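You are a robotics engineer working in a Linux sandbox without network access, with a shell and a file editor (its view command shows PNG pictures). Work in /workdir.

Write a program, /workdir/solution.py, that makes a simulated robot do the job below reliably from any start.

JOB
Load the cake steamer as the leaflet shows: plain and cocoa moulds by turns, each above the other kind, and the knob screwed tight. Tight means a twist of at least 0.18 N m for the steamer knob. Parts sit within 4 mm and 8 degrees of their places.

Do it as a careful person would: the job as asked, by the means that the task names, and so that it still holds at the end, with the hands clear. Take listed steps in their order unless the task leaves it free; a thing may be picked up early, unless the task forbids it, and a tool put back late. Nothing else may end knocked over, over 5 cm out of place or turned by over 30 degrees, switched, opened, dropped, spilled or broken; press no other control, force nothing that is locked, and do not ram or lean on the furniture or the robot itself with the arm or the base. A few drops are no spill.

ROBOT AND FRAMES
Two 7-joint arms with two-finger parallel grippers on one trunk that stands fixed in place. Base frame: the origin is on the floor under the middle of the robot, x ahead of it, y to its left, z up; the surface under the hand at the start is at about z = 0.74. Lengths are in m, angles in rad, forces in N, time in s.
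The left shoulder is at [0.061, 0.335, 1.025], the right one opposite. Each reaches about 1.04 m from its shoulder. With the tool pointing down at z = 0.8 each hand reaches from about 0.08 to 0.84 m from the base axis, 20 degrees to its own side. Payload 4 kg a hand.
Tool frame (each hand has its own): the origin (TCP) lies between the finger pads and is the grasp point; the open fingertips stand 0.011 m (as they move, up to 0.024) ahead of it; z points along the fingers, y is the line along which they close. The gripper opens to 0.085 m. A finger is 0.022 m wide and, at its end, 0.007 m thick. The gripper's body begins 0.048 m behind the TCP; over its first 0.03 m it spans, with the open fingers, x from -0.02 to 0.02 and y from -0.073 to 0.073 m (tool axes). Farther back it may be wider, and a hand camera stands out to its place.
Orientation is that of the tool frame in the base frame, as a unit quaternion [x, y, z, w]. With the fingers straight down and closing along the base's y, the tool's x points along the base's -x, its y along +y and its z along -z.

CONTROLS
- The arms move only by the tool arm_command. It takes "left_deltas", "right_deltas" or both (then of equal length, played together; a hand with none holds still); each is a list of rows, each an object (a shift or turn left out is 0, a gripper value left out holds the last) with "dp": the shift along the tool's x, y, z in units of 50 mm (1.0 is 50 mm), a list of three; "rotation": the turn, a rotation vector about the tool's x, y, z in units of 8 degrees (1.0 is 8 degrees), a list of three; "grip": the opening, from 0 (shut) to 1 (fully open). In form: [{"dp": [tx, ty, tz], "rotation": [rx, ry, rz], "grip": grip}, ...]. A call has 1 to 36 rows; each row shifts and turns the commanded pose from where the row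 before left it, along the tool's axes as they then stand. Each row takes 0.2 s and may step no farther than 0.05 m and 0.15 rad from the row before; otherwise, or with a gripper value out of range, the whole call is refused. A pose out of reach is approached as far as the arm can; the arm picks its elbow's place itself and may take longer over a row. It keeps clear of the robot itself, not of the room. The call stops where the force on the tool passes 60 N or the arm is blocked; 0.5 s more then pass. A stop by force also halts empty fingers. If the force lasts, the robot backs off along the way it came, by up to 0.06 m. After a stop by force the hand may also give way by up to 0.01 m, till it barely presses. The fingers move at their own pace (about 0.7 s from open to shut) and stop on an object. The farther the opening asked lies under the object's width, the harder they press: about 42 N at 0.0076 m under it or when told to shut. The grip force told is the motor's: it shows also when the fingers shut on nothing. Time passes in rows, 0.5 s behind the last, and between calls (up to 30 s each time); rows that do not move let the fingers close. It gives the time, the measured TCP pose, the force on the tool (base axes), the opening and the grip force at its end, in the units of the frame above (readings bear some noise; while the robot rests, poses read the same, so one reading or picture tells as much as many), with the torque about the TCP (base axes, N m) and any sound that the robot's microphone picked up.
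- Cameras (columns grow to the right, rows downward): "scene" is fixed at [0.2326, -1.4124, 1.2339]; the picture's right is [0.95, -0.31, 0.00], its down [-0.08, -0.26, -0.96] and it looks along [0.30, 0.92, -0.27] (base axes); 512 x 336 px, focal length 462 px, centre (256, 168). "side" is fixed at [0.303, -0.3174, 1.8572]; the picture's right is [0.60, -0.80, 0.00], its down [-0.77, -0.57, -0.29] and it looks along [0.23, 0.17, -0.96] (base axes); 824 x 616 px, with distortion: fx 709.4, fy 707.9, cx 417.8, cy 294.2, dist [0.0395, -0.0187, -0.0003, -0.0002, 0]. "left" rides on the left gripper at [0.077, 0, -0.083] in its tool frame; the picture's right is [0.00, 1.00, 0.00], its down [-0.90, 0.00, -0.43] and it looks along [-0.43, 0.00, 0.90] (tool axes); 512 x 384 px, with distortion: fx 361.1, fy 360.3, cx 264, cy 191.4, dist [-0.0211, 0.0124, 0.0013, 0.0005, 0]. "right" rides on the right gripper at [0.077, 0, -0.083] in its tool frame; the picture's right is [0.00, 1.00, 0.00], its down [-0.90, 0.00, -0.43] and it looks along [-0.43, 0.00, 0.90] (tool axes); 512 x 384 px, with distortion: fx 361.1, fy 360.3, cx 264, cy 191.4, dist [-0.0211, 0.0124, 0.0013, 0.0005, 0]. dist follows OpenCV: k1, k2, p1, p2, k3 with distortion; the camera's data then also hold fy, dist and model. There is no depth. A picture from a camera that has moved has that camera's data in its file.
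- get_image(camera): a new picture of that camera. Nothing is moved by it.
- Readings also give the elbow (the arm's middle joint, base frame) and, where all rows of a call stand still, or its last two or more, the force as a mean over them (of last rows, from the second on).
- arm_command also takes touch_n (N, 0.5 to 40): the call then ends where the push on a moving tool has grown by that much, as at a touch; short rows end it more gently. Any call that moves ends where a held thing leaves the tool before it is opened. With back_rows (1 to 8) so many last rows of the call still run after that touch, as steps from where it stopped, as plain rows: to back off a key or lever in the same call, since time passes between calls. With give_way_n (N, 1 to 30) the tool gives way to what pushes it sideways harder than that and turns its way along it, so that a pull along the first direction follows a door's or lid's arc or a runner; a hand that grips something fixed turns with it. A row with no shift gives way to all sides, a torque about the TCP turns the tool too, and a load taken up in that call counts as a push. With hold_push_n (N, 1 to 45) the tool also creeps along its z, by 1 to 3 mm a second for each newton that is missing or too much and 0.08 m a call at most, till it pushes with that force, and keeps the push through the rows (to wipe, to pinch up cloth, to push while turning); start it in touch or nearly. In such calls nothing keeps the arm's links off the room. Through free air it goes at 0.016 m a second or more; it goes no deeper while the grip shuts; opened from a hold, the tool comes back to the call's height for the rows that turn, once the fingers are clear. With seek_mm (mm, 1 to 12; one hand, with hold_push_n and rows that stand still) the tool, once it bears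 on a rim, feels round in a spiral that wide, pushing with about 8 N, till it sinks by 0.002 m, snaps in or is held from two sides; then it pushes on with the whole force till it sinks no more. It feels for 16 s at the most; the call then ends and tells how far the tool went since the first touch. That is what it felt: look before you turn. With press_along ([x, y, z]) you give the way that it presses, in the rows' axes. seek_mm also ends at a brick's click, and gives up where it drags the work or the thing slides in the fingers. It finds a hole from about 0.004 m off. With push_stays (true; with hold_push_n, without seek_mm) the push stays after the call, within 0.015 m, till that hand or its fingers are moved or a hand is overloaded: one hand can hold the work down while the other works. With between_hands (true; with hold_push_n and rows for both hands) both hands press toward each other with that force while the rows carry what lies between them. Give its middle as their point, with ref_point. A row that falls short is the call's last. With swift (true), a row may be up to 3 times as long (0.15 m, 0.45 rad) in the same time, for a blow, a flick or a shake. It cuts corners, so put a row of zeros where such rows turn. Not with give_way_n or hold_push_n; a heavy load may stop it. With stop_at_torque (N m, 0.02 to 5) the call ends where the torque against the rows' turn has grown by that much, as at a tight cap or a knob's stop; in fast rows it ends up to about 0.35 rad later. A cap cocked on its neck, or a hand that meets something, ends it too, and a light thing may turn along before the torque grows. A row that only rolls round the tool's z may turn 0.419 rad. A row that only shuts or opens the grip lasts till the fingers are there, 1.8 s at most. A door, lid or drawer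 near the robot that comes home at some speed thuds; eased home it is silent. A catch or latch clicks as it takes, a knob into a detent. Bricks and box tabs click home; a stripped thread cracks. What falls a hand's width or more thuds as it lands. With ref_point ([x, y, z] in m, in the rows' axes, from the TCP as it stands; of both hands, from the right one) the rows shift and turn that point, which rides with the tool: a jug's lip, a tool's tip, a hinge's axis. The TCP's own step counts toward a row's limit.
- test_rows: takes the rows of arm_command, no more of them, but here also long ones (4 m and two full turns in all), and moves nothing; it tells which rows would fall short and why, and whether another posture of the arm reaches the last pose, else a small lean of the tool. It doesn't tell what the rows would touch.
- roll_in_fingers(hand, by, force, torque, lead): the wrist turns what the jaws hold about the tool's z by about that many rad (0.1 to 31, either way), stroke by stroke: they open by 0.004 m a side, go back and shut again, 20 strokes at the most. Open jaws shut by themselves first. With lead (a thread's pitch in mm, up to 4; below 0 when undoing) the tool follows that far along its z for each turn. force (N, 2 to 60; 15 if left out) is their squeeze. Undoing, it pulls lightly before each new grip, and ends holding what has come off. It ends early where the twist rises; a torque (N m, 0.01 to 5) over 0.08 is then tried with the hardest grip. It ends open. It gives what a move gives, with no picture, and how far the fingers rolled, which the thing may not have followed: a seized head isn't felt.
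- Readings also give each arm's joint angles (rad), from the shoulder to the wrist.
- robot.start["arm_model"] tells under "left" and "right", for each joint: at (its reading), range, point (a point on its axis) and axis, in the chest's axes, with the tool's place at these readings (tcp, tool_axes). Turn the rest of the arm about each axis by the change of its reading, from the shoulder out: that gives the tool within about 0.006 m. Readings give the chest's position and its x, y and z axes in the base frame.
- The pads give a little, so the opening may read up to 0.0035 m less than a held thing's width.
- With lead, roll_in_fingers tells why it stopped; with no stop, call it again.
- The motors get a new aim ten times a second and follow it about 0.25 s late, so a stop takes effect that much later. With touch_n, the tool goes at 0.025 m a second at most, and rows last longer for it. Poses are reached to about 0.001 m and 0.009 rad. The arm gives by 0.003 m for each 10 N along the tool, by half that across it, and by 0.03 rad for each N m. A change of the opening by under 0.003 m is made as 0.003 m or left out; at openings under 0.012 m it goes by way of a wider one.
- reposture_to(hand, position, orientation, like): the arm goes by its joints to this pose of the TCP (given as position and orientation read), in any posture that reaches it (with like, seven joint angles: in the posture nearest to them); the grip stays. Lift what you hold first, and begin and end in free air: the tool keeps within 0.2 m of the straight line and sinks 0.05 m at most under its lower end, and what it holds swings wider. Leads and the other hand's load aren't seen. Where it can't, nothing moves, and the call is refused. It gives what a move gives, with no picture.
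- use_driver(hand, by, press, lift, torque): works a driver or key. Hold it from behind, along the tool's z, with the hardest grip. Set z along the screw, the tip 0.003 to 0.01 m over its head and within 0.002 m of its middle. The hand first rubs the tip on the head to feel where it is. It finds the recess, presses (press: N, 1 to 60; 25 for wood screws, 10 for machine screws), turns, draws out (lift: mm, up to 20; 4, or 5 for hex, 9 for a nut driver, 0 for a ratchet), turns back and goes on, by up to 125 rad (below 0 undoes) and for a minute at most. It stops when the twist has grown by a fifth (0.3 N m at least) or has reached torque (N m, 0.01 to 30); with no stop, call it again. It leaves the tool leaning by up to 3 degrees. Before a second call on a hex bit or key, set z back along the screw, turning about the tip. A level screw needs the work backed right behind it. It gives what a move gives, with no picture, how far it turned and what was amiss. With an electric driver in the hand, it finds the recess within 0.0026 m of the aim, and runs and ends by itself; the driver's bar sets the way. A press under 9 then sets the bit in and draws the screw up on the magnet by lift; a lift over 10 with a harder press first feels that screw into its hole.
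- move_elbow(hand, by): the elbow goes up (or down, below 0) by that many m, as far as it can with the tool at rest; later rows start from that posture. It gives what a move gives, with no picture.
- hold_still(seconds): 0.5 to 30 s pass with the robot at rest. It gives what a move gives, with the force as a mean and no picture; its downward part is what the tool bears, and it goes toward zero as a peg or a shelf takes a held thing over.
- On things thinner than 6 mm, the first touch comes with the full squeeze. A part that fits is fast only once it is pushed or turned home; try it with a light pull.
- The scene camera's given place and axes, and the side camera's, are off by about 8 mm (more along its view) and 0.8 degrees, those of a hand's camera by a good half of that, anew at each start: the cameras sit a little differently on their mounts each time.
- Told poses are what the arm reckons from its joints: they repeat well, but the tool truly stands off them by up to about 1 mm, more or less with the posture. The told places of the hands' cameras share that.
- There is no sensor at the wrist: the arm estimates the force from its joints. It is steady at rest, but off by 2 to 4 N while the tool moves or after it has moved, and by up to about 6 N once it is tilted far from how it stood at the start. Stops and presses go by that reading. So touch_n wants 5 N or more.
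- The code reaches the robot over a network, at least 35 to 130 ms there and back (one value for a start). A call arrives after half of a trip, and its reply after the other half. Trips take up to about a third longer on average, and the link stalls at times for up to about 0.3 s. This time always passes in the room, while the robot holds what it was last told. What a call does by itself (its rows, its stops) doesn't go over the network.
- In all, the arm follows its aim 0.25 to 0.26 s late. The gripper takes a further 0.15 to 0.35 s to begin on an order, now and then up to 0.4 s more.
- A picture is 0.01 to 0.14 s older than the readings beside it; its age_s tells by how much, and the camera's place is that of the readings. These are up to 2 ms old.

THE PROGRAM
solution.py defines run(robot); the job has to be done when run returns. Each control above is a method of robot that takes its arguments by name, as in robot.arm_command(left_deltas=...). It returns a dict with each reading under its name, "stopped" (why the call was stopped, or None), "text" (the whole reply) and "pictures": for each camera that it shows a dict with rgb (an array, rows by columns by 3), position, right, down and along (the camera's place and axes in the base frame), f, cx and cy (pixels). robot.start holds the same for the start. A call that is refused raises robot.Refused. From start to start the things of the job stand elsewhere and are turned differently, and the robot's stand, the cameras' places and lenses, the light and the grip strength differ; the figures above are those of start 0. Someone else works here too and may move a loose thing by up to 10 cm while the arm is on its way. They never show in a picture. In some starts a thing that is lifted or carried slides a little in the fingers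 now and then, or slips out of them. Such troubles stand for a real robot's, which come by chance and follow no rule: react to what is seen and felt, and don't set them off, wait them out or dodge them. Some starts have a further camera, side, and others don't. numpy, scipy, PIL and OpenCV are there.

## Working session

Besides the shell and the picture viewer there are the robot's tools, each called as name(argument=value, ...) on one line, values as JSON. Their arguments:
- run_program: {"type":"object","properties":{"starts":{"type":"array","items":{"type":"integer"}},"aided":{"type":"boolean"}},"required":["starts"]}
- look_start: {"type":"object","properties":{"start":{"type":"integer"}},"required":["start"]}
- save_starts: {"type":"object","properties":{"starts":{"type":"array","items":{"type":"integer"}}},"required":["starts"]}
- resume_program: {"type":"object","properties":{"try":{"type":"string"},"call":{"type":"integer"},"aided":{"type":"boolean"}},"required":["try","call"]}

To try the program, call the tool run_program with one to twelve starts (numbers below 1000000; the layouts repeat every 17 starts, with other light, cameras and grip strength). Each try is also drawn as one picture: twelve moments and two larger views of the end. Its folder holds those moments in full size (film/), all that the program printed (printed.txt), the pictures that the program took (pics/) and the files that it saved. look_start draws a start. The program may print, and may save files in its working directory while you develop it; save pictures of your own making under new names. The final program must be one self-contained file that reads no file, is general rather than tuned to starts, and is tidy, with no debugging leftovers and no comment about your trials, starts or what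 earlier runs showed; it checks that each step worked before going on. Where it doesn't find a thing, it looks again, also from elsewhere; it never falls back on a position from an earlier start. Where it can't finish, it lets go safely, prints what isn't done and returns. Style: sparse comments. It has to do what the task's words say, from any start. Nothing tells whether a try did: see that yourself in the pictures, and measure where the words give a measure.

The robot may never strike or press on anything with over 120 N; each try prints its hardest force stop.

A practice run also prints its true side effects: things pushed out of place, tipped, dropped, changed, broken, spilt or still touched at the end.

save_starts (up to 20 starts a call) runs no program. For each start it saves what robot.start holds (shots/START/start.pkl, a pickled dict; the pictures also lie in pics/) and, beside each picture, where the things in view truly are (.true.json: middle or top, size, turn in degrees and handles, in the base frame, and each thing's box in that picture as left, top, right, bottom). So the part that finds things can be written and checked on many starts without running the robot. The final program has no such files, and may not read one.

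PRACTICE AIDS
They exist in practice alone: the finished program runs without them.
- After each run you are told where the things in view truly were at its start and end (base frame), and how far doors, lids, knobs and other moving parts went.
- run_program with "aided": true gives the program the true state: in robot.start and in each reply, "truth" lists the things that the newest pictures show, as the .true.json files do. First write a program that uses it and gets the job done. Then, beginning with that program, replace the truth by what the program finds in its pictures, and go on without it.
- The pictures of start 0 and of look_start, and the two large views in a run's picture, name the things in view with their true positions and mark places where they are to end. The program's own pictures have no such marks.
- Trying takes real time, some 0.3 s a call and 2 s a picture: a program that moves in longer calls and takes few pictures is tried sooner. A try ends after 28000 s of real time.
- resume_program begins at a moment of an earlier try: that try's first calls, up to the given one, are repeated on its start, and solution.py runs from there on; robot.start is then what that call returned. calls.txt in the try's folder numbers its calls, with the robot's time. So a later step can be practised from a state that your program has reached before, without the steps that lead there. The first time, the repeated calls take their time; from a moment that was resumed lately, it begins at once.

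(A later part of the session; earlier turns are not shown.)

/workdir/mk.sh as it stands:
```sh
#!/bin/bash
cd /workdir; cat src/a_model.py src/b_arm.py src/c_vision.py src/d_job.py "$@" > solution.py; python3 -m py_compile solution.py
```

```bash
cd /workdir && cat src/d_job.py
```

```text
# Where to look for loose parts: ahead of the robot, aside from the stand, and the camera's lean and roll.
SIGHTS = [[(0.72, d, -25, 110) for d in (0.07, 0.2, 0.33, 0.45)] + [(0.5, d, -25, 110) for d in (0.45, 0.33, 0.2, 0.07)],
          [(0.33, d, -25, 110) for d in (0.05, 0.25, 0.45)] + [(x, 0.55, -25, 110) for x in (0.5, 0.7)]
          + [(0.82, d, -25, 180) for d in (0.35, 0.2, 0.05)],
          [(x, d, -10, 180) for x in (0.45, 0.62, 0.78) for d in (0.13, 0.27, 0.4)]]
# Offsets at which to try a part that doesn't go in, with a fresh look before each group.
PROBES = [0 * circle(1), 0.0018 * circle(6), np.vstack([0 * circle(1), 0.0031 * circle(12)[1::2]])]


class Job:
    def __init__(self, robot):
        self.robot = robot
        self.arms = [Arm(robot, 'left'), Arm(robot, 'right')]
        self.room = Room()
        self.plan = None
        self.tight = False

    def other(self, arm):
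        return self.arms[arm is self.arms[0]]

    def check(self, arm, stopped):
        if stopped:
            raise Trouble(f'the {arm.name} hand stopped on its way: {stopped}')

    def go(self, arm, goal):
        route = self.room.route(arm, goal)
        if route is None:
            raise Trouble(f'the {arm.name} hand has no clear way')
        self.check(arm, arm.move(*route))

    def park(self, arm):
        if np.linalg.norm((arm.pose - arm.home) * [1, 1, 1, 0.01, 0.01]) > 0.01:
            self.go(arm, arm.home)
        if abs(arm.joints[0] + arm.joints[2] - POSTURE[0]) > 1.5 or abs(arm.joints[4]) > 0.6:
            arm.reposture()

    def look_at(self, arm, target, distance, lean, roll):
        """A view of the target, or None if the hand can't get one."""
        self.park(self.other(arm))
        pose = self.room.vantage(arm, np.array(target), distance, lean * DEG, roll * DEG)
        if pose is None or self.room.route(arm, pose) is None:
            return None
        if arm.opening < 0.08:
            arm.grip(0.085)
        self.go(arm, pose)
        return arm.look()

    def look_across(self, arm):
        """A view of the steamer from the arm's own side, which leaves the other arm room to work."""
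        heading, lean = 285 * DEG * arm.side, 30 * DEG
        tcp = self.room.stand.p + 0.07 * UP - attitude(heading, lean) @ (EYE + 0.42 * GAZE)
        if np.linalg.norm(arm.p - tcp) > 0.02:
            self.go(arm, np.r_[tcp, heading, lean])
        return arm.look()

    def find_stand(self, arm):
        for x, y in ((0.6, -0.05), (0.6, 0.12), (0.6, -0.22), (0.45, 0), (0.7, 0)):
            view = self.look_at(arm, (x, y, TABLE + 0.03), 0.40, -15, 90)
            stand = view and find_stand(view)
            if stand:
                return stand
        raise Trouble('the stand was not found')

    def calibrate(self, arm):
        """Finds the stand, and with it where the hand's camera truly sits."""
        if self.room.stand is None:
            self.room.stand = self.find_stand(arm)
        target = np.r_[self.room.stand.p[:2], TABLE + 0.032]
        views = [self.look_at(arm, target, *way) for way in
                 ((0.31, 10, 25), (0.31, 10, 90), (0.33, -25, 110), (0.33, -25, 180), (0.33, -25, 250))]
        seen = [(view, stand) for view in views if view for stand in [find_stand(view)] if stand]
        result = len(seen) >= 4 and calibrate(*map(list, zip(*seen)))
        if not result:
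            self.room.stand = None
            raise Trouble(f'the {arm.name} camera could not be calibrated')
        self.room.stand, arm.mount = result
        arm.calibrated = True

    def find_steamer(self):
        """Looks from high up for the steamer, which may have been moved and may hold one more part."""
        room = self.room
        for arm in sorted(self.arms, key=lambda arm: level(arm.shoulder - room.stand.p)):
            for roll in (90, 180):
                view = self.look_at(arm, room.top_plate().p, 0.38, -20, roll)
                for model in (room, room.grown()) if view else ():
                    plate = model.top_plate()
                    for seen in spot(view, plate.kind, [plate.p[2]]):
                        trial = deepcopy(model)
                        trial.stand.p += seen.p - plate.p
                        if not room.stack:
                            trial.stand.R = seen.R
                        if level(seen.p - plate.p) < 0.15 and fit_stack([view], trial)[0] > 0.6:
                            room.stand, room.stack = trial.stand, trial.stack[:len(room.stack)]
                            return
        raise Trouble('the steamer was not found again')

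    def locate(self, view, room, scene=()):
        """Checks that the steamer is still in its place, and fits the model to it."""
        before = room.stand.p.copy()
        if fit_stack([view], room, scene)[0] < 0.4 or level(room.stand.p - before) > 0.007:
            room.stand.p = before
            room.settle()
            raise Trouble('the steamer is not where it was')

    def from_above(self, arm):
        top = np.r_[self.room.stand.p[:2], TABLE + ROD_TOP]
        return self.look_at(arm, top, 0.17, -25, arm.side * (arm.pose[3] - arm.bearing(top)) / DEG)

    def shows_seated(self, arm):
        """Whether the last part of the stack is seen in its seat, from above or from either side."""
        room = self.room
        looks = [(arm, self.from_above, 0.7), (self.other(arm), self.look_across, 0.48), (arm, self.look_across, 0.48)]
        # From above, the rod hides a spacer.
        for hand, look, enough in looks[room.stack[-1].kind == 'spacer':]:
            view, trial = look(hand), deepcopy(room)
            if view and fit_stack([view], trial)[0] > 0.4 and level(trial.stand.p - room.stand.p) < 0.007:
                share, count = support([view], trial.stack[-1], trial.things())
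                if share > enough and count > 12:
                    room.stand, room.stack[:] = trial.stand, trial.stack
                    return True
        return False

    def enter(self, arm):
        """Counts the next step as done if its part is seen in its seat."""
        room, seated = self.room, False
        room.stack.append(room.seat(len(room.stack)))
        try:
            seated = self.shows_seated(arm)
        finally:
            if seated:
                self.plan, room.tried = None, []
            else:
                room.stack.pop()
        return seated

    def missing(self):
        needed = Counter(step.kind for step in STEPS[len(self.room.stack):])
        return needed - Counter(thing.kind for thing in self.room.loose)

    def survey(self):
        room, views = self.room, []
        for sights in SIGHTS:
            for arm in self.arms:
                views += [self.look_at(arm, (x, room.stand.p[1] + arm.side * d, TABLE + 0.01), 0.31, lean, roll)
                          for x, d, lean, roll in sights]
            room.loose = recognise([view for view in views if view], [room.stand] + room.stack)
            if not self.missing():
                break
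        room.fence()

    def free_hands(self):
        """Puts back what is held, and takes the hands straight up out of the work."""
        for arm in self.arms:
            if arm.squeeze > 3 and not arm.held:
                arm.grip(arm.opening + 0.012)
            if arm.held:
                load = arm.load()
                arm.move(arm.lifted(max(self.room.rise(load), 0) if load.p[2] < TABLE + ROD_TOP else 0), speed=0.05)
                self.set_down(arm, self.plan.thing, self.plan.pick[3])
            if arm.p[2] < TABLE + 0.22:
                arm.move(arm.lifted(TABLE + 0.22 - arm.p[2]), speed=0.08)

    def take_stock(self):
        """Finds out afresh where everything is."""
        room = self.room
        self.free_hands()
        if all(arm.calibrated for arm in self.arms):
            self.find_steamer()
        for arm in self.arms:
            if not arm.calibrated:
                self.calibrate(arm)
        # A part that has left the fingers may be in its seat after all.
        if self.plan:
            self.enter(self.plan.arm)
        if len(room.stack) < len(STEPS):
            self.survey()
        if not self.missing():
            self.plan = None

    def pick(self, plan):
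        arm, thing, room = plan.arm, plan.thing, self.room
        shape = thing.shape
        self.park(self.other(arm))
        arm.grip(shape.width + 0.03)
        self.go(arm, raised(plan.pick, room.rise(thing)))
        seen = refind(arm.look(), thing, room.things())
        if seen is None:
            raise Trouble(f'the {thing.kind} is no longer where it was')
        thing.p, thing.R = seen.p, seen.R
        pose = grip_pose(shape, thing.p, *plan.pick[3:])
        arm.grip(shape.width + 0.012)
        self.check(arm, arm.move(raised(pose, 0.04), speed=0.08))
        if arm.feel(pose, speed=0.025) > 0.003:
            raise Trouble(f'the fingers met something at the {thing.kind}')
        arm.grip(shape.width - SQUEEZE.get(thing.kind, 0.012))
        if not arm.holds(shape):
            raise Trouble(f'the {thing.kind} is not in the fingers')
        arm.take(thing)
        arm.held.p[1] = 0
        self.plan = plan
        room.loose.remove(thing)
        self.check(arm, arm.move(raised(pose, room.rise(thing)), speed=0.08))

    def release(self, arm, seat):
        width, arm.held = arm.held.shape.width, None
        arm.play([arm.pose], pressing=True)
        arm.grip(width + 0.006)
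        self.check(arm, arm.move(arm.lifted(self.room.rise(seat)), speed=0.1))

    def set_down(self, arm, spot, heading):
        self.go(arm, raised(arm.pose_for(spot, heading), self.room.rise(spot)))
        fit_load(arm.look(), arm, self.room.things())
        pose = arm.pose_for(spot, heading)
        arm.move(raised(pose, self.room.rise(spot)), speed=0.05)
        if arm.feel(raised(pose, -0.003), speed=0.025) > 0.012:
            raise Trouble(f'something is in the way of setting the {spot.kind} down')
        self.room.loose.append(spot)
        self.plan = None
        self.release(arm, spot)

    def relay(self, thing, later):
        """Moves a part to a vacant spot from which it can be put into that room's next seat."""
        room, seats = self.room, [later.seat(len(later.stack))]
        spots = [Thing(thing.kind, p) for p in room.vacant if level(p - room.stand.p) > 0.2
                 and all(level(p - t.p) > t.radius + 0.03 for t in room.things())]
        plan = room.best_plan(self.arms, [thing], [t for t in spots if later.best_plan(self.arms, [t], seats)])
        if plan:
            self.pick(plan)
            self.set_down(plan.arm, plan.seat, plan.place[3])
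        return plan is not None

    def make_way(self):
        """Moves aside any part that the growing steamer would come to shut in."""
        room = self.room
        for thing in [t for t in room.loose if t.kind not in PLATES and level(t.p - room.stand.p) < 0.2]:
            later = room.when_needed(thing)
            plan = later.best_plan(self.arms, [thing], [later.seat(len(later.stack))])
            if plan is None or plan.cost > 3:
                self.relay(thing, later)

    def check_steamer(self, arm):
        """Looks at the steamer while the hand holds a part over it."""
        if arm.held.kind in MOULDS:
            self.locate(arm.look(), self.room, [arm.load()])
        else:
            view = self.look_across(self.other(arm))
            self.park(self.other(arm))
            self.locate(view, deepcopy(self.room), [arm.load()])

    def start_thread(self, arm):
        """Presses and turns the knob; a light pull then tells whether the thread has taken."""
        for _ in range(2):
            arm.feel(raised(arm.pose, -0.005), speed=0.012)
            pressed = Thing('knob', arm.load().p - 0.004 * UP)
            arm.play([arm.pose_for(pressed, arm.pose[3] - k * NOTCH) for k in range(1, 6)], pressing=True)
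        rest = arm.pose
        arm.play([raised(rest, 0.0035)] * 2, pressing=True)
        taken = arm.p[2] - rest[2] < 0.0018
        arm.play([rest], pressing=True)
        self.room.turned = 10 * NOTCH * taken
        return taken

    def lower(self, arm, pose, rise):
        """Whether the part goes from that far above the pose all the way into its place."""
        if arm.held.kind == 'knob':
            return arm.feel(pose, speed=0.012) < 0.003 and self.start_thread(arm)
        if arm.held.kind in MOULDS:
            if arm.feel(raised(pose, 0.0005), speed=0.025) > 0.003:
                return False
            self.check_steamer(arm)
            return True
        return (arm.feel(raised(pose, rise - 0.038), speed=0.012) < 0.006
                and 0.0015 < arm.feel(raised(pose, -0.0045), speed=0.025) < 0.008)

    def place(self, plan):
        arm, room = plan.arm, self.room
        index, rise = len(room.stack), room.rise(plan.seat)
        self.go(arm, raised(arm.pose_for(plan.seat, plan.place[3]), rise))
        for offsets in PROBES:
            if fit_load(arm.look(), arm, room.things()) < 0.35:
                raise Trouble(f'the {arm.held.kind} sits badly in the fingers')
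            self.check_steamer(arm)
            seat = room.seat(index)
            for offset in offsets:
                pose = shifted(arm.pose_for(seat, plan.place[3]), offset)
                self.check(arm, arm.move(raised(pose, rise), speed=0.05))
                if self.lower(arm, pose, rise):
                    self.release(arm, seat)
                    return
                self.check(arm, arm.move(arm.lifted(pose[2] + rise - arm.p[2]), speed=0.05))
        raise Trouble(f'the {seat.kind} does not go into its place')

    def fill(self):
        room = self.room
        seat = room.seat(len(room.stack))
        needed = sum(step.kind == seat.kind for step in STEPS[len(room.stack):])
        things = [t for t in room.loose if t.kind == seat.kind][:needed]
        plan = room.best_plan(self.arms, things, [seat])
        if plan is None:
            if seat.kind not in PLATES and any(self.relay(thing, room) for thing in things):
                return
            raise Trouble(f'no {seat.kind} was found within reach')
        arm = plan.arm
        room.tried.append((arm.name, plan.pick[4]))
        # Each arm stands a little off its told pose, so the one that works does the measuring.
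        if seat.kind not in MOULDS and plan.place[4] < 0.4:
            self.park(self.other(arm))
            arm.grip(0.06)
            self.go(arm, raised(plan.place, room.rise(seat) + 0.01))
            self.locate(arm.look(), room)
        elif seat.kind not in MOULDS or not room.stack:
            self.locate(self.from_above(arm) or self.look_across(arm), room)
        self.pick(plan)
        self.place(plan)
        if not self.enter(arm):
            raise Trouble(f'the {seat.kind} is not seen in its place')
        if seat.kind in MOULDS:
            room.vacant.append(plan.thing.p)

    def regrip(self, arm, poses):
        """Takes the knob afresh at the start of a stroke."""
        shape = SHAPES['knob']
        arm.grip(shape.width + 0.012)
        self.check(arm, arm.play([pose for pose in poses[::-1] if pose[3] > arm.pose[3] - NOTCH / 2]))
        arm.grip(0)
        if not arm.holds(shape):
            raise Trouble('the knob is not in the fingers')

    def screw(self):
        """Runs the knob down, then turns it on by notches until it takes the pressed-down stand along."""
        room, shape = self.room, SHAPES['knob']
        stroke = room.stroke(self.arms)
        if stroke is None:
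            raise Trouble('no hand has room to turn the knob')
        arm, headings, lean = stroke
        room.tried.append((arm.name, lean))
        self.locate(self.from_above(arm) or self.look_across(arm), room)
        axis = room.stand.p[:2].copy()
        start = grip_pose(shape, room.stack[-1].p, headings[0], lean)
        arm.grip(shape.width + 0.012)
        self.go(arm, raised(start, 0.02))
        if arm.feel(start, speed=0.025) > 0.003:
            raise Trouble('the fingers met something at the knob')
        ahead, yaws, twists = [], [], []
        while not self.tight:
            if room.turned > (2 * TURNS + 1) * 2 * np.pi:
                raise Trouble('the knob does not get tight')
            if not len(ahead):
                poses = grip_pose(shape, np.r_[axis, room.stack[-1].p[2]], headings, lean)
                self.regrip(arm, poses)
                ahead = poses[1:] - np.outer(headings[0] - headings[1:], [0, 0, PITCH / (2 * np.pi), 0, 0])
            count = max(int(((TURNS - 0.3) * 2 * np.pi - room.turned) / NOTCH), 1)
            step, ahead = ahead[:count], ahead[count:]
            self.check(arm, arm.play(raised(step, -0.004 if count == 1 else -0.0015), pressing=True))
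            room.turned += len(step) * NOTCH
            follow_turn(self.look_across(self.other(arm)), room)
            yaws.append(room.stand.yaw)
            if count == 1:
                twists.append(arm.torque[2])
                dragged = wrap(yaws[-3:][0] - yaws[-1]) > 4 * DEG
                self.tight = dragged or np.mean(twists[-4:]) - np.median(twists) > 0.27
        arm.grip(shape.width + 0.012)
        self.check(arm, arm.move(arm.lifted(0.03), speed=0.1))
        room.turned = max(room.turned, TURNS * 2 * np.pi)
        self.tight = self.shows_seated(arm)
        if not self.tight:
            raise Trouble('the knob binds before it is down')

    def work(self):
        for arm in self.arms:
            arm.reposture()
        troubles, sure = 0, False
        while not self.tight:
            try:
                if not sure:
                    self.take_stock()
                    sure = True
                if len(self.room.stack) < len(STEPS):
                    self.make_way()
                    self.fill()
                else:
                    self.screw()
                troubles = 0
            except (Trouble, self.robot.Refused):
                troubles, sure = troubles + 1, False
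                if troubles == 5:
                    raise

    def leave(self):
        self.free_hands()
        for arm in self.arms:
            self.park(arm)


def run(robot):
    job = Job(robot)
    for task in (job.work, job.leave):
        try:
            task()
        except (Trouble, robot.Refused) as trouble:
            print(f'Stopped: {trouble}.')
    if not job.tight:
        steps = [step.kind for step in STEPS[len(job.room.stack):]]
        print('Not done: ' + ', '.join([f'putting in the {kind}' for kind in steps] + ['screwing the knob tight']))
```

```bash
cd /workdir && cat src/c_vision.py; cat dev_log.py; cat summ.py
```

```text
def outline(thing, eye):
    """Points on the part's edges, the edges' directions, and the points moved just off the part."""
    eye = (eye - thing.p) @ thing.R
    step = max(np.linalg.norm(eye) / 90, 0.0012)
    across = unit(np.cross(eye, UP))
    found = []
    for solid in thing.shape.solids:
        if solid.rough:
            continue
        for x, y, radius in ((0, 0, -solid.radius),) + solid.holes:
            out = circle(int(2 * np.pi * abs(radius) / step) + 10)
            for z in (solid.bottom, solid.top) if solid.top - solid.bottom > 0.001 else (solid.top,):
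                points = [x, y, z] + abs(radius) * out
                found.append((points, np.cross(UP, out), points + 0.0002 * (UP - np.sign(radius) * out)))
        if solid.top - solid.bottom > 0.01 and level(eye) > 0.4 * abs(eye[2]):
            for out in (across, -across):
                points = np.arange(solid.bottom + step, solid.top - step, step)[:, None] * UP + solid.radius * out
                found.append((points, 0 * points + UP, points + 0.0005 * out))
    points, directions, loosened = (np.vstack(part) @ thing.R.T for part in zip(*found))
    return points + thing.p, directions, loosened + thing.p


def hidden(points, eye, things):
    blocked = np.zeros(len(points), bool)
    for thing in things:
        start = (points - thing.p) @ thing.R
        way = (eye - thing.p) @ thing.R - start
        nearest = -(start[:, :2] * way[:, :2]).sum(1) / (level(way) ** 2 + 1e-12)
        for solid in thing.shape.solids:
            span = np.sort(np.clip(([solid.bottom, solid.top] - start[:, 2:]) / way[:, 2:], 0, 1), 1)
            closest = start + np.clip(nearest, *span.T)[:, None] * way
            hit = (span[:, 1] > span[:, 0]) & (level(closest) < solid.radius)
            if hit.any():
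                ends = start[:, None] + span[..., None] * way[:, None]
                for x, y, radius in solid.holes:
                    hit &= level(ends - [x, y, 0]).max(1) > radius
                blocked |= hit
    return blocked


class Fingers:
    """The wide open fingers, whose edges show where the camera sits on the hand."""
    LINES = np.array([[[10.2, 44.0, 8.55], [10.2, 49.0, 8.55]],
                      [[5.2, 42.2, 9.65], [-6.8, 42.2, 9.65]],
                      [[-10.5, 42.5, 4.35], [-10.5, 42.5, -9.65]],
                      [[10.2, 49.95, 7.35], [10.2, 49.95, -19.65]],
                      [[10.2, 44.8, 7.35], [10.2, 44.8, -21.65]]]) / 1000

    def __init__(self, arm):
        self.p, self.R = arm.p, arm.R

    def outline(self):
        lines = np.vstack([self.LINES, self.LINES * [1, -1, 1]]) @ self.R.T
        points = np.linspace(lines[:, 0], lines[:, 1], 10).reshape(-1, 3)
        return self.p + points, np.tile(lines[:, 1] - lines[:, 0], (10, 1))


Edges = namedtuple('Edges', 'points slope miss found')


class View:
    """A picture from a hand's camera, which stands at p with the axes R (right, down, along)."""

    def __init__(self, picture, arm):
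        self.image = cv2.GaussianBlur(picture['rgb'].astype(np.float32), (0, 0), 0.6)
        self.focal = np.array([picture['f'], picture.get('fy', picture['f'])])
        self.centre = np.array([picture['cx'], picture['cy']]) - 0.5
        self.dist = picture.get('dist', np.zeros(5))
        axes = Rotation.from_matrix(np.array([picture[k] for k in ('right', 'down', 'along')]).T).as_matrix()
        self.p, self.R = picture['position'] + axes @ arm.mount[:3], axes @ turn(arm.mount[3:])
        self.fingers = Fingers(arm)
        self.open = np.ones(self.image.shape[:2], np.uint8)
        for box in finger_boxes(arm.opening):
            corners = np.stack(np.meshgrid(box[:2], box[2:4], box[4:]), -1).reshape(-1, 3)
            pixels = np.round(self.project(arm.p + corners @ arm.R.T)).astype(np.int32)
            cv2.fillConvexPoly(self.open, cv2.convexHull(pixels), 0)
        self.open = cv2.erode(self.open, np.ones((7, 7), np.uint8), borderValue=0)

    def project(self, points):
        q = (points - self.p) @ self.R
        x, y = np.moveaxis(np.clip(q[..., :2] / np.maximum(q[..., 2:], 0.005), -1.5, 1.5), -1, 0)
        k1, k2, p1, p2, k3 = self.dist
        r2 = x * x + y * y
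        scale = 1 + r2 * (k1 + r2 * (k2 + r2 * k3))
        bent = [x * scale + 2 * p1 * x * y + p2 * (r2 + 2 * x * x), y * scale + p1 * (r2 + 2 * y * y) + 2 * p2 * x * y]
        return np.stack(bent, -1) * self.focal + self.centre

    def sample(self, pixels):
        return cv2.remap(self.image, pixels.astype(np.float32), None, cv2.INTER_CUBIC, borderMode=cv2.BORDER_REPLICATE)

    def shows(self, pixels):
        return cv2.remap(self.open, pixels.astype(np.float32), None, cv2.INTER_NEAREST) > 0

    def covers(self, thing, scene):
        rim = thing.p + thing.radius * circle(12) + UP * thing.height
        return self.shows(self.project(rim)[None]).all() and not hidden(rim, self.p, scene).any()

    def colours(self, points, scene):
        pixels = self.project(points)[None]
        return self.sample(pixels)[self.shows(pixels) & ~hidden(points, self.p, scene)]

    def edges(self, thing, scene, reach):
        """By how many pixels the picture's edges miss the part's, and how that changes as it moves."""
        if thing is self.fingers:
            return self.trace(*thing.outline(), reach)
        points, directions, loosened = outline(thing, self.p)
        keep = self.shows(self.project(points)[None])[0]
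        if keep.any():
            keep[keep] = ~hidden(loosened[keep], self.p, scene)
        if not keep.any():
            return Edges(np.zeros((0, 3)), np.zeros((0, 3)), np.zeros(0), np.zeros(0, bool))
        return self.trace(points[keep], directions[keep], reach, self.shows)

    def trace(self, points, directions, reach, shows=lambda pixels: True):
        pixels = self.project(points)
        slopes = (self.project(points[:, None] + 1e-5 * np.eye(3)) - pixels[:, None]) / 1e-5
        along = unit(np.einsum('ni,nij->nj', directions, slopes))
        normal = along[:, ::-1] * [1, -1]
        ticks = np.arange(-reach - 1, reach + 1.1, 0.5)
        probes = pixels[:, None] + ticks[:, None] * normal[:, None]
        lanes = [self.sample(probes + k * along[:, None]) for k in (-1.5, 0, 1.5)]
        profile = sum(lanes) / 3
        step = np.linalg.norm(profile[:, 2:] - profile[:, :-2], axis=2)
        skew = np.linalg.norm(lanes[2] - lanes[0], axis=2)[:, 2:-2] / 3
        before, at, after = step[:, :-2], step[:, 1:-1], step[:, 2:]
        faintest = np.clip(0.07 * profile[:, 2:-2].mean(2), 2.5, 5) + 1.5 * skew
        peak = (at >= before) & (at > after) & (at > faintest) & shows(probes[:, 2:-2])
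        best = np.argmax(peak * np.sqrt(at) * np.exp(-0.7 * (ticks[2:-2] / reach) ** 2), 1)
        before, at, after, peak = (v[np.arange(len(best)), best] for v in (before, at, after, peak))
        miss = ticks[2:-2][best] + 0.25 * np.clip((before - after) / (before - 2 * at + after - 1e-6), -1, 1)
        return Edges(points, np.einsum('nij,nj->ni', slopes, normal), miss, peak)

    def rings(self, z, radii, floor):
        """Places at that height that look like the middle of such circles, as (score, point)."""
        corners = [[u, v, 1] @ self.R.T for u in (-0.72, 0.72) for v in (-0.54, 0.54)]
        spots = np.array([self.p + d * (self.p[2] - z) / max(-d[2], 0.5) for d in corners])[:, :2]
        low, high = spots.min(0) - 0.5 * radii[0], spots.max(0) + 0.5 * radii[0]
        x, y = np.meshgrid(*(np.arange(a, b, 0.001) for a, b in zip(low, high)))
        grid = np.stack([x, y, 0 * x + z], -1)
        pixels = self.project(grid)
        flat, seen = self.sample(pixels), self.shows(pixels)
        gx, gy = (cv2.Sobel(flat, cv2.CV_32F, *d, scale=0.125) for d in ((1, 0), (0, 1)))
        field = ((gx + 1j * gy) ** 2).sum(2)
        field *= seen / (abs(field) + 16)
        ticks = np.arange(-int(1000 * radii[0]) - 3, int(1000 * radii[0]) + 4)
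        offset = ticks[None] + 1j * ticks[:, None]
        band = sum(np.exp(-(abs(offset) - 1000 * r) ** 2) for r in radii)
        band /= band.sum()
        score = fftconvolve(field, band * np.exp(-2j * np.angle(offset)), 'same').real
        score = (score / np.maximum(fftconvolve(seen, band, 'same'), 0.6)).astype(np.float32)
        peaks = (score > floor) & (score == cv2.dilate(score, np.ones((13, 13), np.uint8)))
        return list(zip(score[peaks], grid[peaks]))


class Freedom:
    """Lets some parts, or some cameras, move as one body by about these amounts (m and degrees)."""

    def __init__(self, movers, shift, swing=0, pivot=None, axes=np.eye(3)):
        self.movers, self.axes = movers, axes
        self.pivot = movers[0].p.copy() if pivot is None else pivot
        self.scale = np.r_[np.ones(3) * shift, np.ones(3) * swing * DEG]
        self.moved = np.zeros(6)

    def effect(self, view, thing, edges):
        if (thing in self.movers) == (view in self.movers):
            return np.zeros((len(edges.points), 6))
        if view in self.movers:
            slope, pivot, axes = -edges.slope, view.p, view.R
        else:
            slope, pivot, axes = edges.slope, self.pivot, self.axes
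        return np.c_[slope @ axes, np.cross(edges.points - pivot, slope) @ axes] * self.scale

    def apply(self, step):
        self.moved += step
        shift, swing = np.reshape(step * self.scale, (2, 3))
        for mover in self.movers:
            pivot, axes = (mover.p, mover.R) if isinstance(mover, View) else (self.pivot, self.axes)
            rotation = turn(axes @ swing)
            mover.p, mover.R = pivot + rotation @ (mover.p - pivot) + axes @ shift, rotation @ mover.R
        self.pivot = self.pivot + self.axes @ shift


def adjust(views, things, freedoms, scene=(), reaches=(8, 5, 3, 2, 2), trust=1, fingers=False):
    """Moves parts and cameras within their freedoms until the edges agree."""
    scene = list(scene) + [t for t in things if t not in scene]
    for reach in reaches:
        effects, misses = [], []
        for view in views:
            for thing in things + [view.fingers] * fingers:
                edges = view.edges(thing, scene, reach)
                effects.append(np.hstack([f.effect(view, thing, edges) for f in freedoms])[edges.found])
                misses.append(edges.miss[edges.found])
        effect, miss = np.vstack(effects), np.concatenate(misses)
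        moved = np.concatenate([f.moved for f in freedoms])
        step, spread = 0 * moved, 0.2 * reach
        for width in spread * np.array([8, 4, 2, 1.5, 1, 1, 1, 1]):
            weighted = trust * effect.T / (1 + ((miss - effect @ step) / width) ** 2) / max(spread, 1)
            step = np.linalg.solve(weighted @ effect + np.eye(len(step)), weighted @ miss - moved)
        for freedom, part in zip(freedoms, step.reshape(-1, 6)):
            freedom.apply(part)


def support(views, thing, scene=()):
    """The share of the part's edges in sight that the pictures show, and how many points are in sight."""
    scene = [thing] + [t for t in scene if t is not thing]
    edges = [view.edges(thing, scene, 1.5) for view in views]
    count = sum(len(e.found) for e in edges)
    return sum((e.found & (abs(e.miss) < 1.2)).sum() for e in edges) / max(count, 1), count


def spot(view, kind, heights, floor=0.3):
    """Upright parts of that kind that the view suggests, with their foot at one of the heights; best first."""
    solid = SHAPES[kind].solids[0 if kind in PLATES else -1]
    radii = [solid.radius] + [r for x, y, r in solid.holes if x == 0]
    rings = sorted((ring for z in heights for ring in view.rings(z + solid.top, radii, floor)), key=lambda r: -r[0])
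    found = []
    for _, point in rings:
        if all(level(point - t.p) > 0.6 * t.radius for t in found):
            found.append(Thing(kind, point - solid.top * UP))
    if solid.holes is HOLES:
        for thing in found[:3]:
            holes = [(score, complex(*(point - thing.p)[:2]))
                     for score, point in view.rings(thing.p[2] + solid.top, [HOLES[0][2]], 0.2)]
            votes = sum(-score * (d / abs(d)) ** 4 for score, d in holes if abs(abs(d) - 0.0523) < 0.005)
            thing.R = turn(UP * np.angle(votes) / 4)
    return found[:3] if kind in PLATES else found


def find_stand(view):
    """The empty stand, seen by a camera whose true place is not known yet."""
    found = spot(view, 'stand', TABLE + np.arange(-0.016, 0.017, 0.004), 0.45)
    for stand in found:
        adjust([view], [stand], [Freedom([stand], 0.004, (0.5, 0.5, 3))], reaches=(4, 3, 2))
    # The tier looks much the same but lies lower.
    found = [t for t in found if support([view], t)[0] > 0.5 and t.p[2] > TABLE - 0.018]
    return max(found, key=lambda t: t.p[2], default=None)


def calibrate(views, sightings):
    """Returns the stand and the camera's true place on its mount, from sightings of the one by the other."""
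    stand = Thing('stand', np.r_[np.median([t.p[:2] for t in sightings], 0), TABLE],
                  turn(UP * np.angle(sum(np.exp(4j * t.yaw) for t in sightings)) / 4))
    mount = Freedom(views, 0.005, 0.5)
    errors = [Freedom([view, view.fingers], 0.0005, 0.04, axes=view.R) for view in views]
    for view, seen, error in zip(views, sightings, errors):
        error.apply(np.r_[(stand.p - seen.p) @ view.R, 0, 0, 0] / error.scale)
    freedoms = [mount, Freedom([stand], (0.02, 0.02, 0.0007), (0.03, 0.03, 3))] + errors
    adjust(views, [stand], freedoms, reaches=(5, 4, 3))
    freedoms += [Freedom([view.fingers], 0.0002, 0.3) for view in views]
    adjust(views, [stand], freedoms, reaches=(8, 6, 4, 3, 2, 2), fingers=True)
    shown = min(support(views, stand)[0], np.mean([support([view], view.fingers)[0] for view in views]))
    sound = shown > 0.6 and max(abs(error.moved).max() for error in errors) < 5
    return (stand, mount.moved * mount.scale) if sound else None


def kind_by_colour(views, thing, scene):
    """What the part is, given its shape and the colour of its top; None if the two don't agree."""
    if thing.kind in PLATES:
        return thing.kind
    top = thing.shape.solids[-1]
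    bore = top.holes[0][2] if top.holes else 0
    points = np.vstack([circle(16) * (bore + (top.radius - bore) * k) for k in (0.3, 0.5, 0.7)])
    points = thing.p + (points + UP * (top.top + 0.0005)) @ thing.R.T
    colours = np.vstack([view.colours(points, scene) for view in views])
    if len(colours) < 10:
        return None
    red, green, blue = np.median(colours, 0)
    if thing.kind in MOULDS:
        yellow = green - blue > 0.5 * (red - blue)
        return None if max(red, green) < 1.04 * blue else 'plain' if yellow else 'cocoa'
    if thing.kind == 'sleeve':
        return 'sleeve' if green < 0.5 * red else None
    grey = 0.72 * red < blue < 1.3 * red
    return thing.kind if grey and (thing.kind == 'spacer' or green < 150) else None


def rate(views, thing, scene):
    """How well the part shows in the views, from 0 to 1, in both shape and colour."""
    share, count = support(views, thing, scene)
    kind = kind_by_colour(views, thing, scene)
    thing.kind = kind or thing.kind
    return share * count / (count + 8) if kind and count > 25 else 0


def examine(views, thing, scene):
    views = [copy(view) for view in views]
    freedoms = [Freedom([thing], (0.003, 0.003, 0.0015), (0, 0, 3))]
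    freedoms += [Freedom([view], 0.0006) for view in views if len(views) > 1]
    adjust(views, [thing], freedoms, scene, reaches=(3, 2, 2))
    return rate(views, thing, scene)


def best_fit(view, thing, scene, starts, shift, swing, axes=np.eye(3)):
    """A copy of the part, fitted from the best of the starts (in shares of its freedom), and its support."""
    fits = []
    for start in starts:
        guess = thing.copy()
        freedom = Freedom([guess], shift, swing, thing.p + thing.R[:, 2] * thing.shape.hold, axes)
        freedom.apply(np.array(start, float))
        adjust([view], [guess], [freedom], scene, reaches=(4, 3, 2, 2), trust=0.3)
        share = support([view], guess, scene)[0]
        fits.append((share - 0.01 * freedom.moved @ freedom.moved, share, guess))
    return max(fits, key=lambda fit: fit[0])[:0:-1]


def recognise(views, scene):
    """The loose parts that stand in the views, the surest first."""
    found = []

    def free(thing, others):
        return all(level(thing.p - t.p) > 0.8 * (thing.radius + t.radius) for t in others)

    for kinds in (('tier', 'cover'), ('plain',), ('sleeve', 'knob', 'spacer')):
        tried = []
        for kind in kinds:
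            for thing in (t for view in views for t in spot(view, kind, [TABLE + TRAY_FLOOR / 2], 0.5)):
                known = any(t.shape is thing.shape and level(t.p - thing.p) < 0.0015 for t in tried)
                if not known and free(thing, found + scene[:1]):
                    thing.score = examine([v for v in views if level(v.p - thing.p) < 0.3], thing, scene)
                    tried.append(thing)
        for thing in sorted(tried, key=lambda t: -t.score):
            if thing.score > 0.5 and free(thing, found):
                found.append(thing)
    return sorted(found, key=lambda t: -t.score)


NUDGES = [np.zeros(6)] + [sign * 1.3 * np.eye(6)[k] for k in range(3) for sign in (1, -1)]


def refind(view, thing, scene):
    """The loose part as the view shows it at its known place, or None."""
    scene = [t for t in scene if t is not thing]
    seen = best_fit(view, thing, scene, NUDGES, 0.0012, (0, 0, 1))[0]
    seen.score = rate([view], seen, scene)
    return seen if seen.score > (0.35 if thing.kind == 'knob' else 0.45) and seen.kind == thing.kind else None


def fit_stack(views, room, scene=()):
    """Fits the steamer, as far as it is built, to the views; returns the support of its top plate."""
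    room.settle()
    parts = [room.stand] + room.stack
    freedoms = [Freedom(parts, (0.003, 0.003, 0.001), (0, 0, 3))]
    if len(room.stack) > TIER:
        freedoms.append(Freedom(room.stack[TIER:TIER + 5], 0.0003, (2, 2, 2)))
    for thing in room.stack:
        if thing.kind != 'tier':
            freedoms.append(Freedom([thing], 0.0007 if thing.kind in MOULDS else 0.0004,
                                    (1, 1, 0) if thing.kind == 'cover' else 0))
    adjust(views, parts, freedoms, scene)
    return support(views, room.top_plate(), parts + list(scene))


def follow_turn(view, room):
    """Turns the model with the steamer, going by its lower moulds."""
    trials = []
    for angle in np.array([0, -6, -12]) * DEG:
        trial = deepcopy(room)
        for plate in (trial.stand, trial.stack[TIER]):
            plate.R = turn(UP * angle) @ plate.R
        fit_stack([view], trial)
        shown = [np.prod(support([view], mould, trial.things())) for mould in trial.stack[:4]]
        trials.append((sum(shown), trial.stand, trial.stack))
    _, room.stand, room.stack = max(trials, key=lambda trial: trial[0])


def fit_load(view, arm, scene):
    """Finds how the part sits in the fingers: as taken, slid down, or tipped. Returns its support."""
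    load, axes = arm.load(), turn(UP * arm.pose[3])
    sunk = [(0, 0, z, 0, 0, 0) for z in (-2, -1.5, -1, -0.5)]
    tipped = [(x, 0, z, 0, swing, 0) for x in (-1, 0, 1) for z in (-1.5, -0.7, 0) for swing in (-1, 0, 1)]
    best, share = None, -1
    for starts, shift, swing, lead in ((NUDGES, (0.0008, 0.0003, 0.0008), (0.2, 0.4, 1), 0),
                                       (sunk, (0.001, 0.0003, 0.004), (0.2, 0.4, 1), 0.2),
                                       (tipped, (0.004, 0.0003, 0.004), (0.3, 6, 4), 0.25)):
        seen, shown = best_fit(view, load, scene, starts, shift, swing, axes)
        if shown > share + lead:
            best, share = seen, shown
    arm.take(best)
    return share


import pickle,sys,traceback,time
NAMES={'plain batter mould':'plain','cocoa batter mould':'cocoa','spacer tube':'spacer','steamer tier':'tier','drip cover':'cover','grip sleeve':'sleeve','steamer knob':'knob','steamer stand':'stand'}
class G: n=0;calls=0;truth=[];job=None;f=None;t=0
def say(*a):
    if G.f is None: G.f=open('dev.txt','w')
    print(f'[{G.calls} t{G.t:.0f} x{G.n}]',*a,file=G.f);G.f.flush()
def truth_of(r):
    out=[]
    for t in r.get('truth',[]):
        if t['name'] in NAMES:
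            k=NAMES[t['name']];o=Thing(k,t['centre'],turn(UP*t['yaw']*DEG));o.p[2]=t['foot_top_z'][0];o.info=t;out.append(o)
    return out
def err(t):
    c=[q for q in G.truth if q.kind==t.kind]
    if not c: return f'{t.kind} {np.round(t.p,4)} tilt {t.tilt/DEG:.1f}'
    q=min(c,key=lambda q:np.linalg.norm(q.p-t.p));mid=t.p+t.R[:,2]*t.height/2
    return f'{t.kind} err {np.round((np.r_[mid[:2],t.p[2]]-q.p)*1e3,1)} tilt {t.tilt/DEG:.1f}/{q.info["tilt"]}'+(f' yaw {wrap(t.yaw-q.yaw,np.pi/2)/DEG:.1f}' if t.kind in('stand','tier') else '')
class Log:
    def __init__(s,robot): s.r=robot;s.start=robot.start;s.L=[];s.Refused=robot.Refused
    def __getattr__(s,k):
        f=getattr(s.r,k)
        def g(**kw):
            G.calls+=1
            try: r=f(**kw)
            except s.Refused as e: say('REFUSED',k,e);raise
            s.L.append((k,kw,{a:b for a,b in r.items() if a not in('pictures',)}));G.t=r.get('t',G.t)
            if k=='get_image': G.truth=truth_of(r);G.last=r
            if r.get('stopped'): say('  stopped:',r['stopped'])
            for l in r['text'].split('\n'):
                if any(w in l for w in('sound','heard','thud','crack','click','fell short','falls short')): say('  TEXT',l[:200])
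            return r
        return g
def hook(owner,name,after=None,before=None):
    f=owner[name] if isinstance(owner,dict) else getattr(owner,name)
    def g(*a,**k):
        if before: before(*a,**k)
        r=f(*a,**k)
        if after: after(r,*a,**k)
        return r
    if isinstance(owner,dict): owner[name]=g
    else: setattr(owner,name,g)
def dump(t): return t and (t.kind,t.p.copy(),t.R.copy())
def on_look(v,arm):
    G.n+=1;tag=sys._getframe(2).f_code.co_name;room=G.job.room;r=G.last
    rec=dict(pictures={arm.name:r['pictures'][arm.name]},truth=r.get('truth',[]),tag=tag,tcp=(arm.p,arm.R),pose=arm.pose,opening=arm.opening,mount=arm.mount,held=dump(arm.held),stand=dump(room.stand),stack=[dump(t) for t in room.stack],loose=[dump(t) for t in room.loose],call=G.calls,turned=room.turned,vacant=list(room.vacant),extent=list(room.extent),mounts=[a.mount for a in G.job.arms])
    pickle.dump(rec,open(f'x{G.n:03d}_{arm.name}_{tag}.pkl','wb'))
D=globals()
hook(Arm,'look',on_look)
hook(Arm,'feel',lambda r,arm,*a,**k:say(f'  feel left {r*1e3:.1f} F',np.round(arm.force,1)))
hook(Arm,'reposture',lambda r,arm:say('  reposture',arm.name,arm.joints))
hook(Arm,'holds',lambda r,arm,sh:r or say('  NOT HELD',arm.opening,arm.squeeze))
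hook(D,'follow_turn',lambda r,v,room:say(f'  turned {room.turned/2/np.pi:.2f} yaw {room.stand.yaw/DEG:.1f}',err(room.stand),*[(round(a.p[2],4),np.round(a.force,0).tolist(),a.torque[2]) for a in G.job.arms if a.squeeze>3],[(t.info['yaw'],t.info['centre']) for t in G.truth if t.kind in('knob','stand')]))
hook(Job,'start_thread',lambda r,job,arm:say('  thread',r,[(x[2][arm.name+'_position'][2],x[2][arm.name+'_contact_force'][2]) for x in job.robot.L[-4:]]))
hook(Job,'take_stock',before=lambda job:say('TAKE STOCK'))
hook(Job,'set_down',before=lambda job,arm,s,h:say('SET DOWN',s.kind,np.round(s.p,3)))
hook(Job,'shows_seated',lambda r,job,arm:r or say('NOT SEATED'))
hook(D,'calibrate',lambda r,v,s:say('cal',len(v),r and (err(r[0]),np.round(r[1][:3]*1e3,1),np.round(r[1][3:]/DEG,2))))
hook(D,'recognise',lambda r,*a:say('recognise',len(r),*[f'{t.kind[:3]}{t.score:.2f}' for t in r]))
hook(D,'refind',lambda r,v,t,s:say('  refind',r and f'{r.score:.2f} moved {np.round((r.p-t.p)*1e3,1)} {err(r)}'))
hook(D,'fit_stack',lambda r,v,room,*a:sys._getframe(2).f_code.co_name=='follow_turn' or say(f'  stack {r[0]:.2f}/{r[1]}',err(room.stand),'|',room.stack and err(room.stack[-1])+' s=%.2f/%d'%support(v,room.stack[-1],room.things()+list(a[0] if a else []))))
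hook(D,'fit_load',lambda r,v,arm,s:say(f'  load {r:.2f}/%.2f'%support([v],arm.load(),s)[0],err(arm.load()),'moved',np.round((arm.held.p-G.held.p)*1e3,1),'w',arm.opening,'prior',G.prior),lambda v,arm,s:(setattr(G,'held',arm.held.copy()),setattr(G,'prior',err(arm.load())[len(arm.held.kind):])))
hook(Job,'pick',before=lambda job,p:say(f'== {len(job.room.stack)} {p.thing.kind} {p.arm.name} cost {p.cost:.2f} lean {p.pick[4]/DEG:.0f} h {p.pick[3]/DEG:.0f}->{p.place[3]/DEG:.0f}'))
hook(Job,'__init__',lambda r,job,robot:setattr(G,'job',job))
hook(Trouble,'__init__',before=lambda e,*a:say('TROUBLE',*a))
run0=run
def run(robot):
    robot=Log(robot);t0=time.time()
    try: run0(robot)
    except Exception: say(traceback.format_exc());print('EXCEPTION')
    finally:
        pickle.dump(robot.L,open('log.pkl','wb'));say('end, real',round(time.time()-t0),'cpu',round(time.process_time()))
import sys,re,glob
for d in sorted(glob.glob(f'runs/{sys.argv[1]}_start*'),key=lambda d:int(d.split('start')[1])):
    L=open(d+'/dev.txt').read().split('\n');step='-';ev=[];probes=0
    for l in L:
        if '] == ' in l: step=l.split('== ')[1].split()[0]
        m=re.search(r'x(\d+)\] *(TROUBLE|REFUSED|SET DOWN|NOT SEATED|TEXT|thread False|Traceback)(.*)',l)
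        if m: ev.append(f'{step}/x{m[1]}:{m[2] if m[2]!="TROUBLE" else ""}{m[3][:60]}')
        m=re.search(r'feel left ([\d.]+)',l)
        if m and float(m[1])>3 and not(step=='13' and m[1] in('4.9','5.0','4.8','5.1')): ev.append(f'{step}:feel{m[1]}')
    t=[re.search(r'turned ([\d.]+) yaw ([-\d.]+).*\], ([-\d.e]+)\)\] \[',l) for l in L if ' turned ' in l];t=[m for m in t if m]
    print(d[5:],*ev,sep=' | ')
    if t: print('      turns',t[-1][1],'tq',[float(m[3]) for m in t[-7:]],'yaw',[float(m[2]) for m in t[-4:]])
```

```bash
cd /workdir && ./mk.sh dev_log.py && rm -rf src_v4 && cp -r src src_v4 && ls runs | tail -3
```

```text
026_start111
026_start16
027_start102
```

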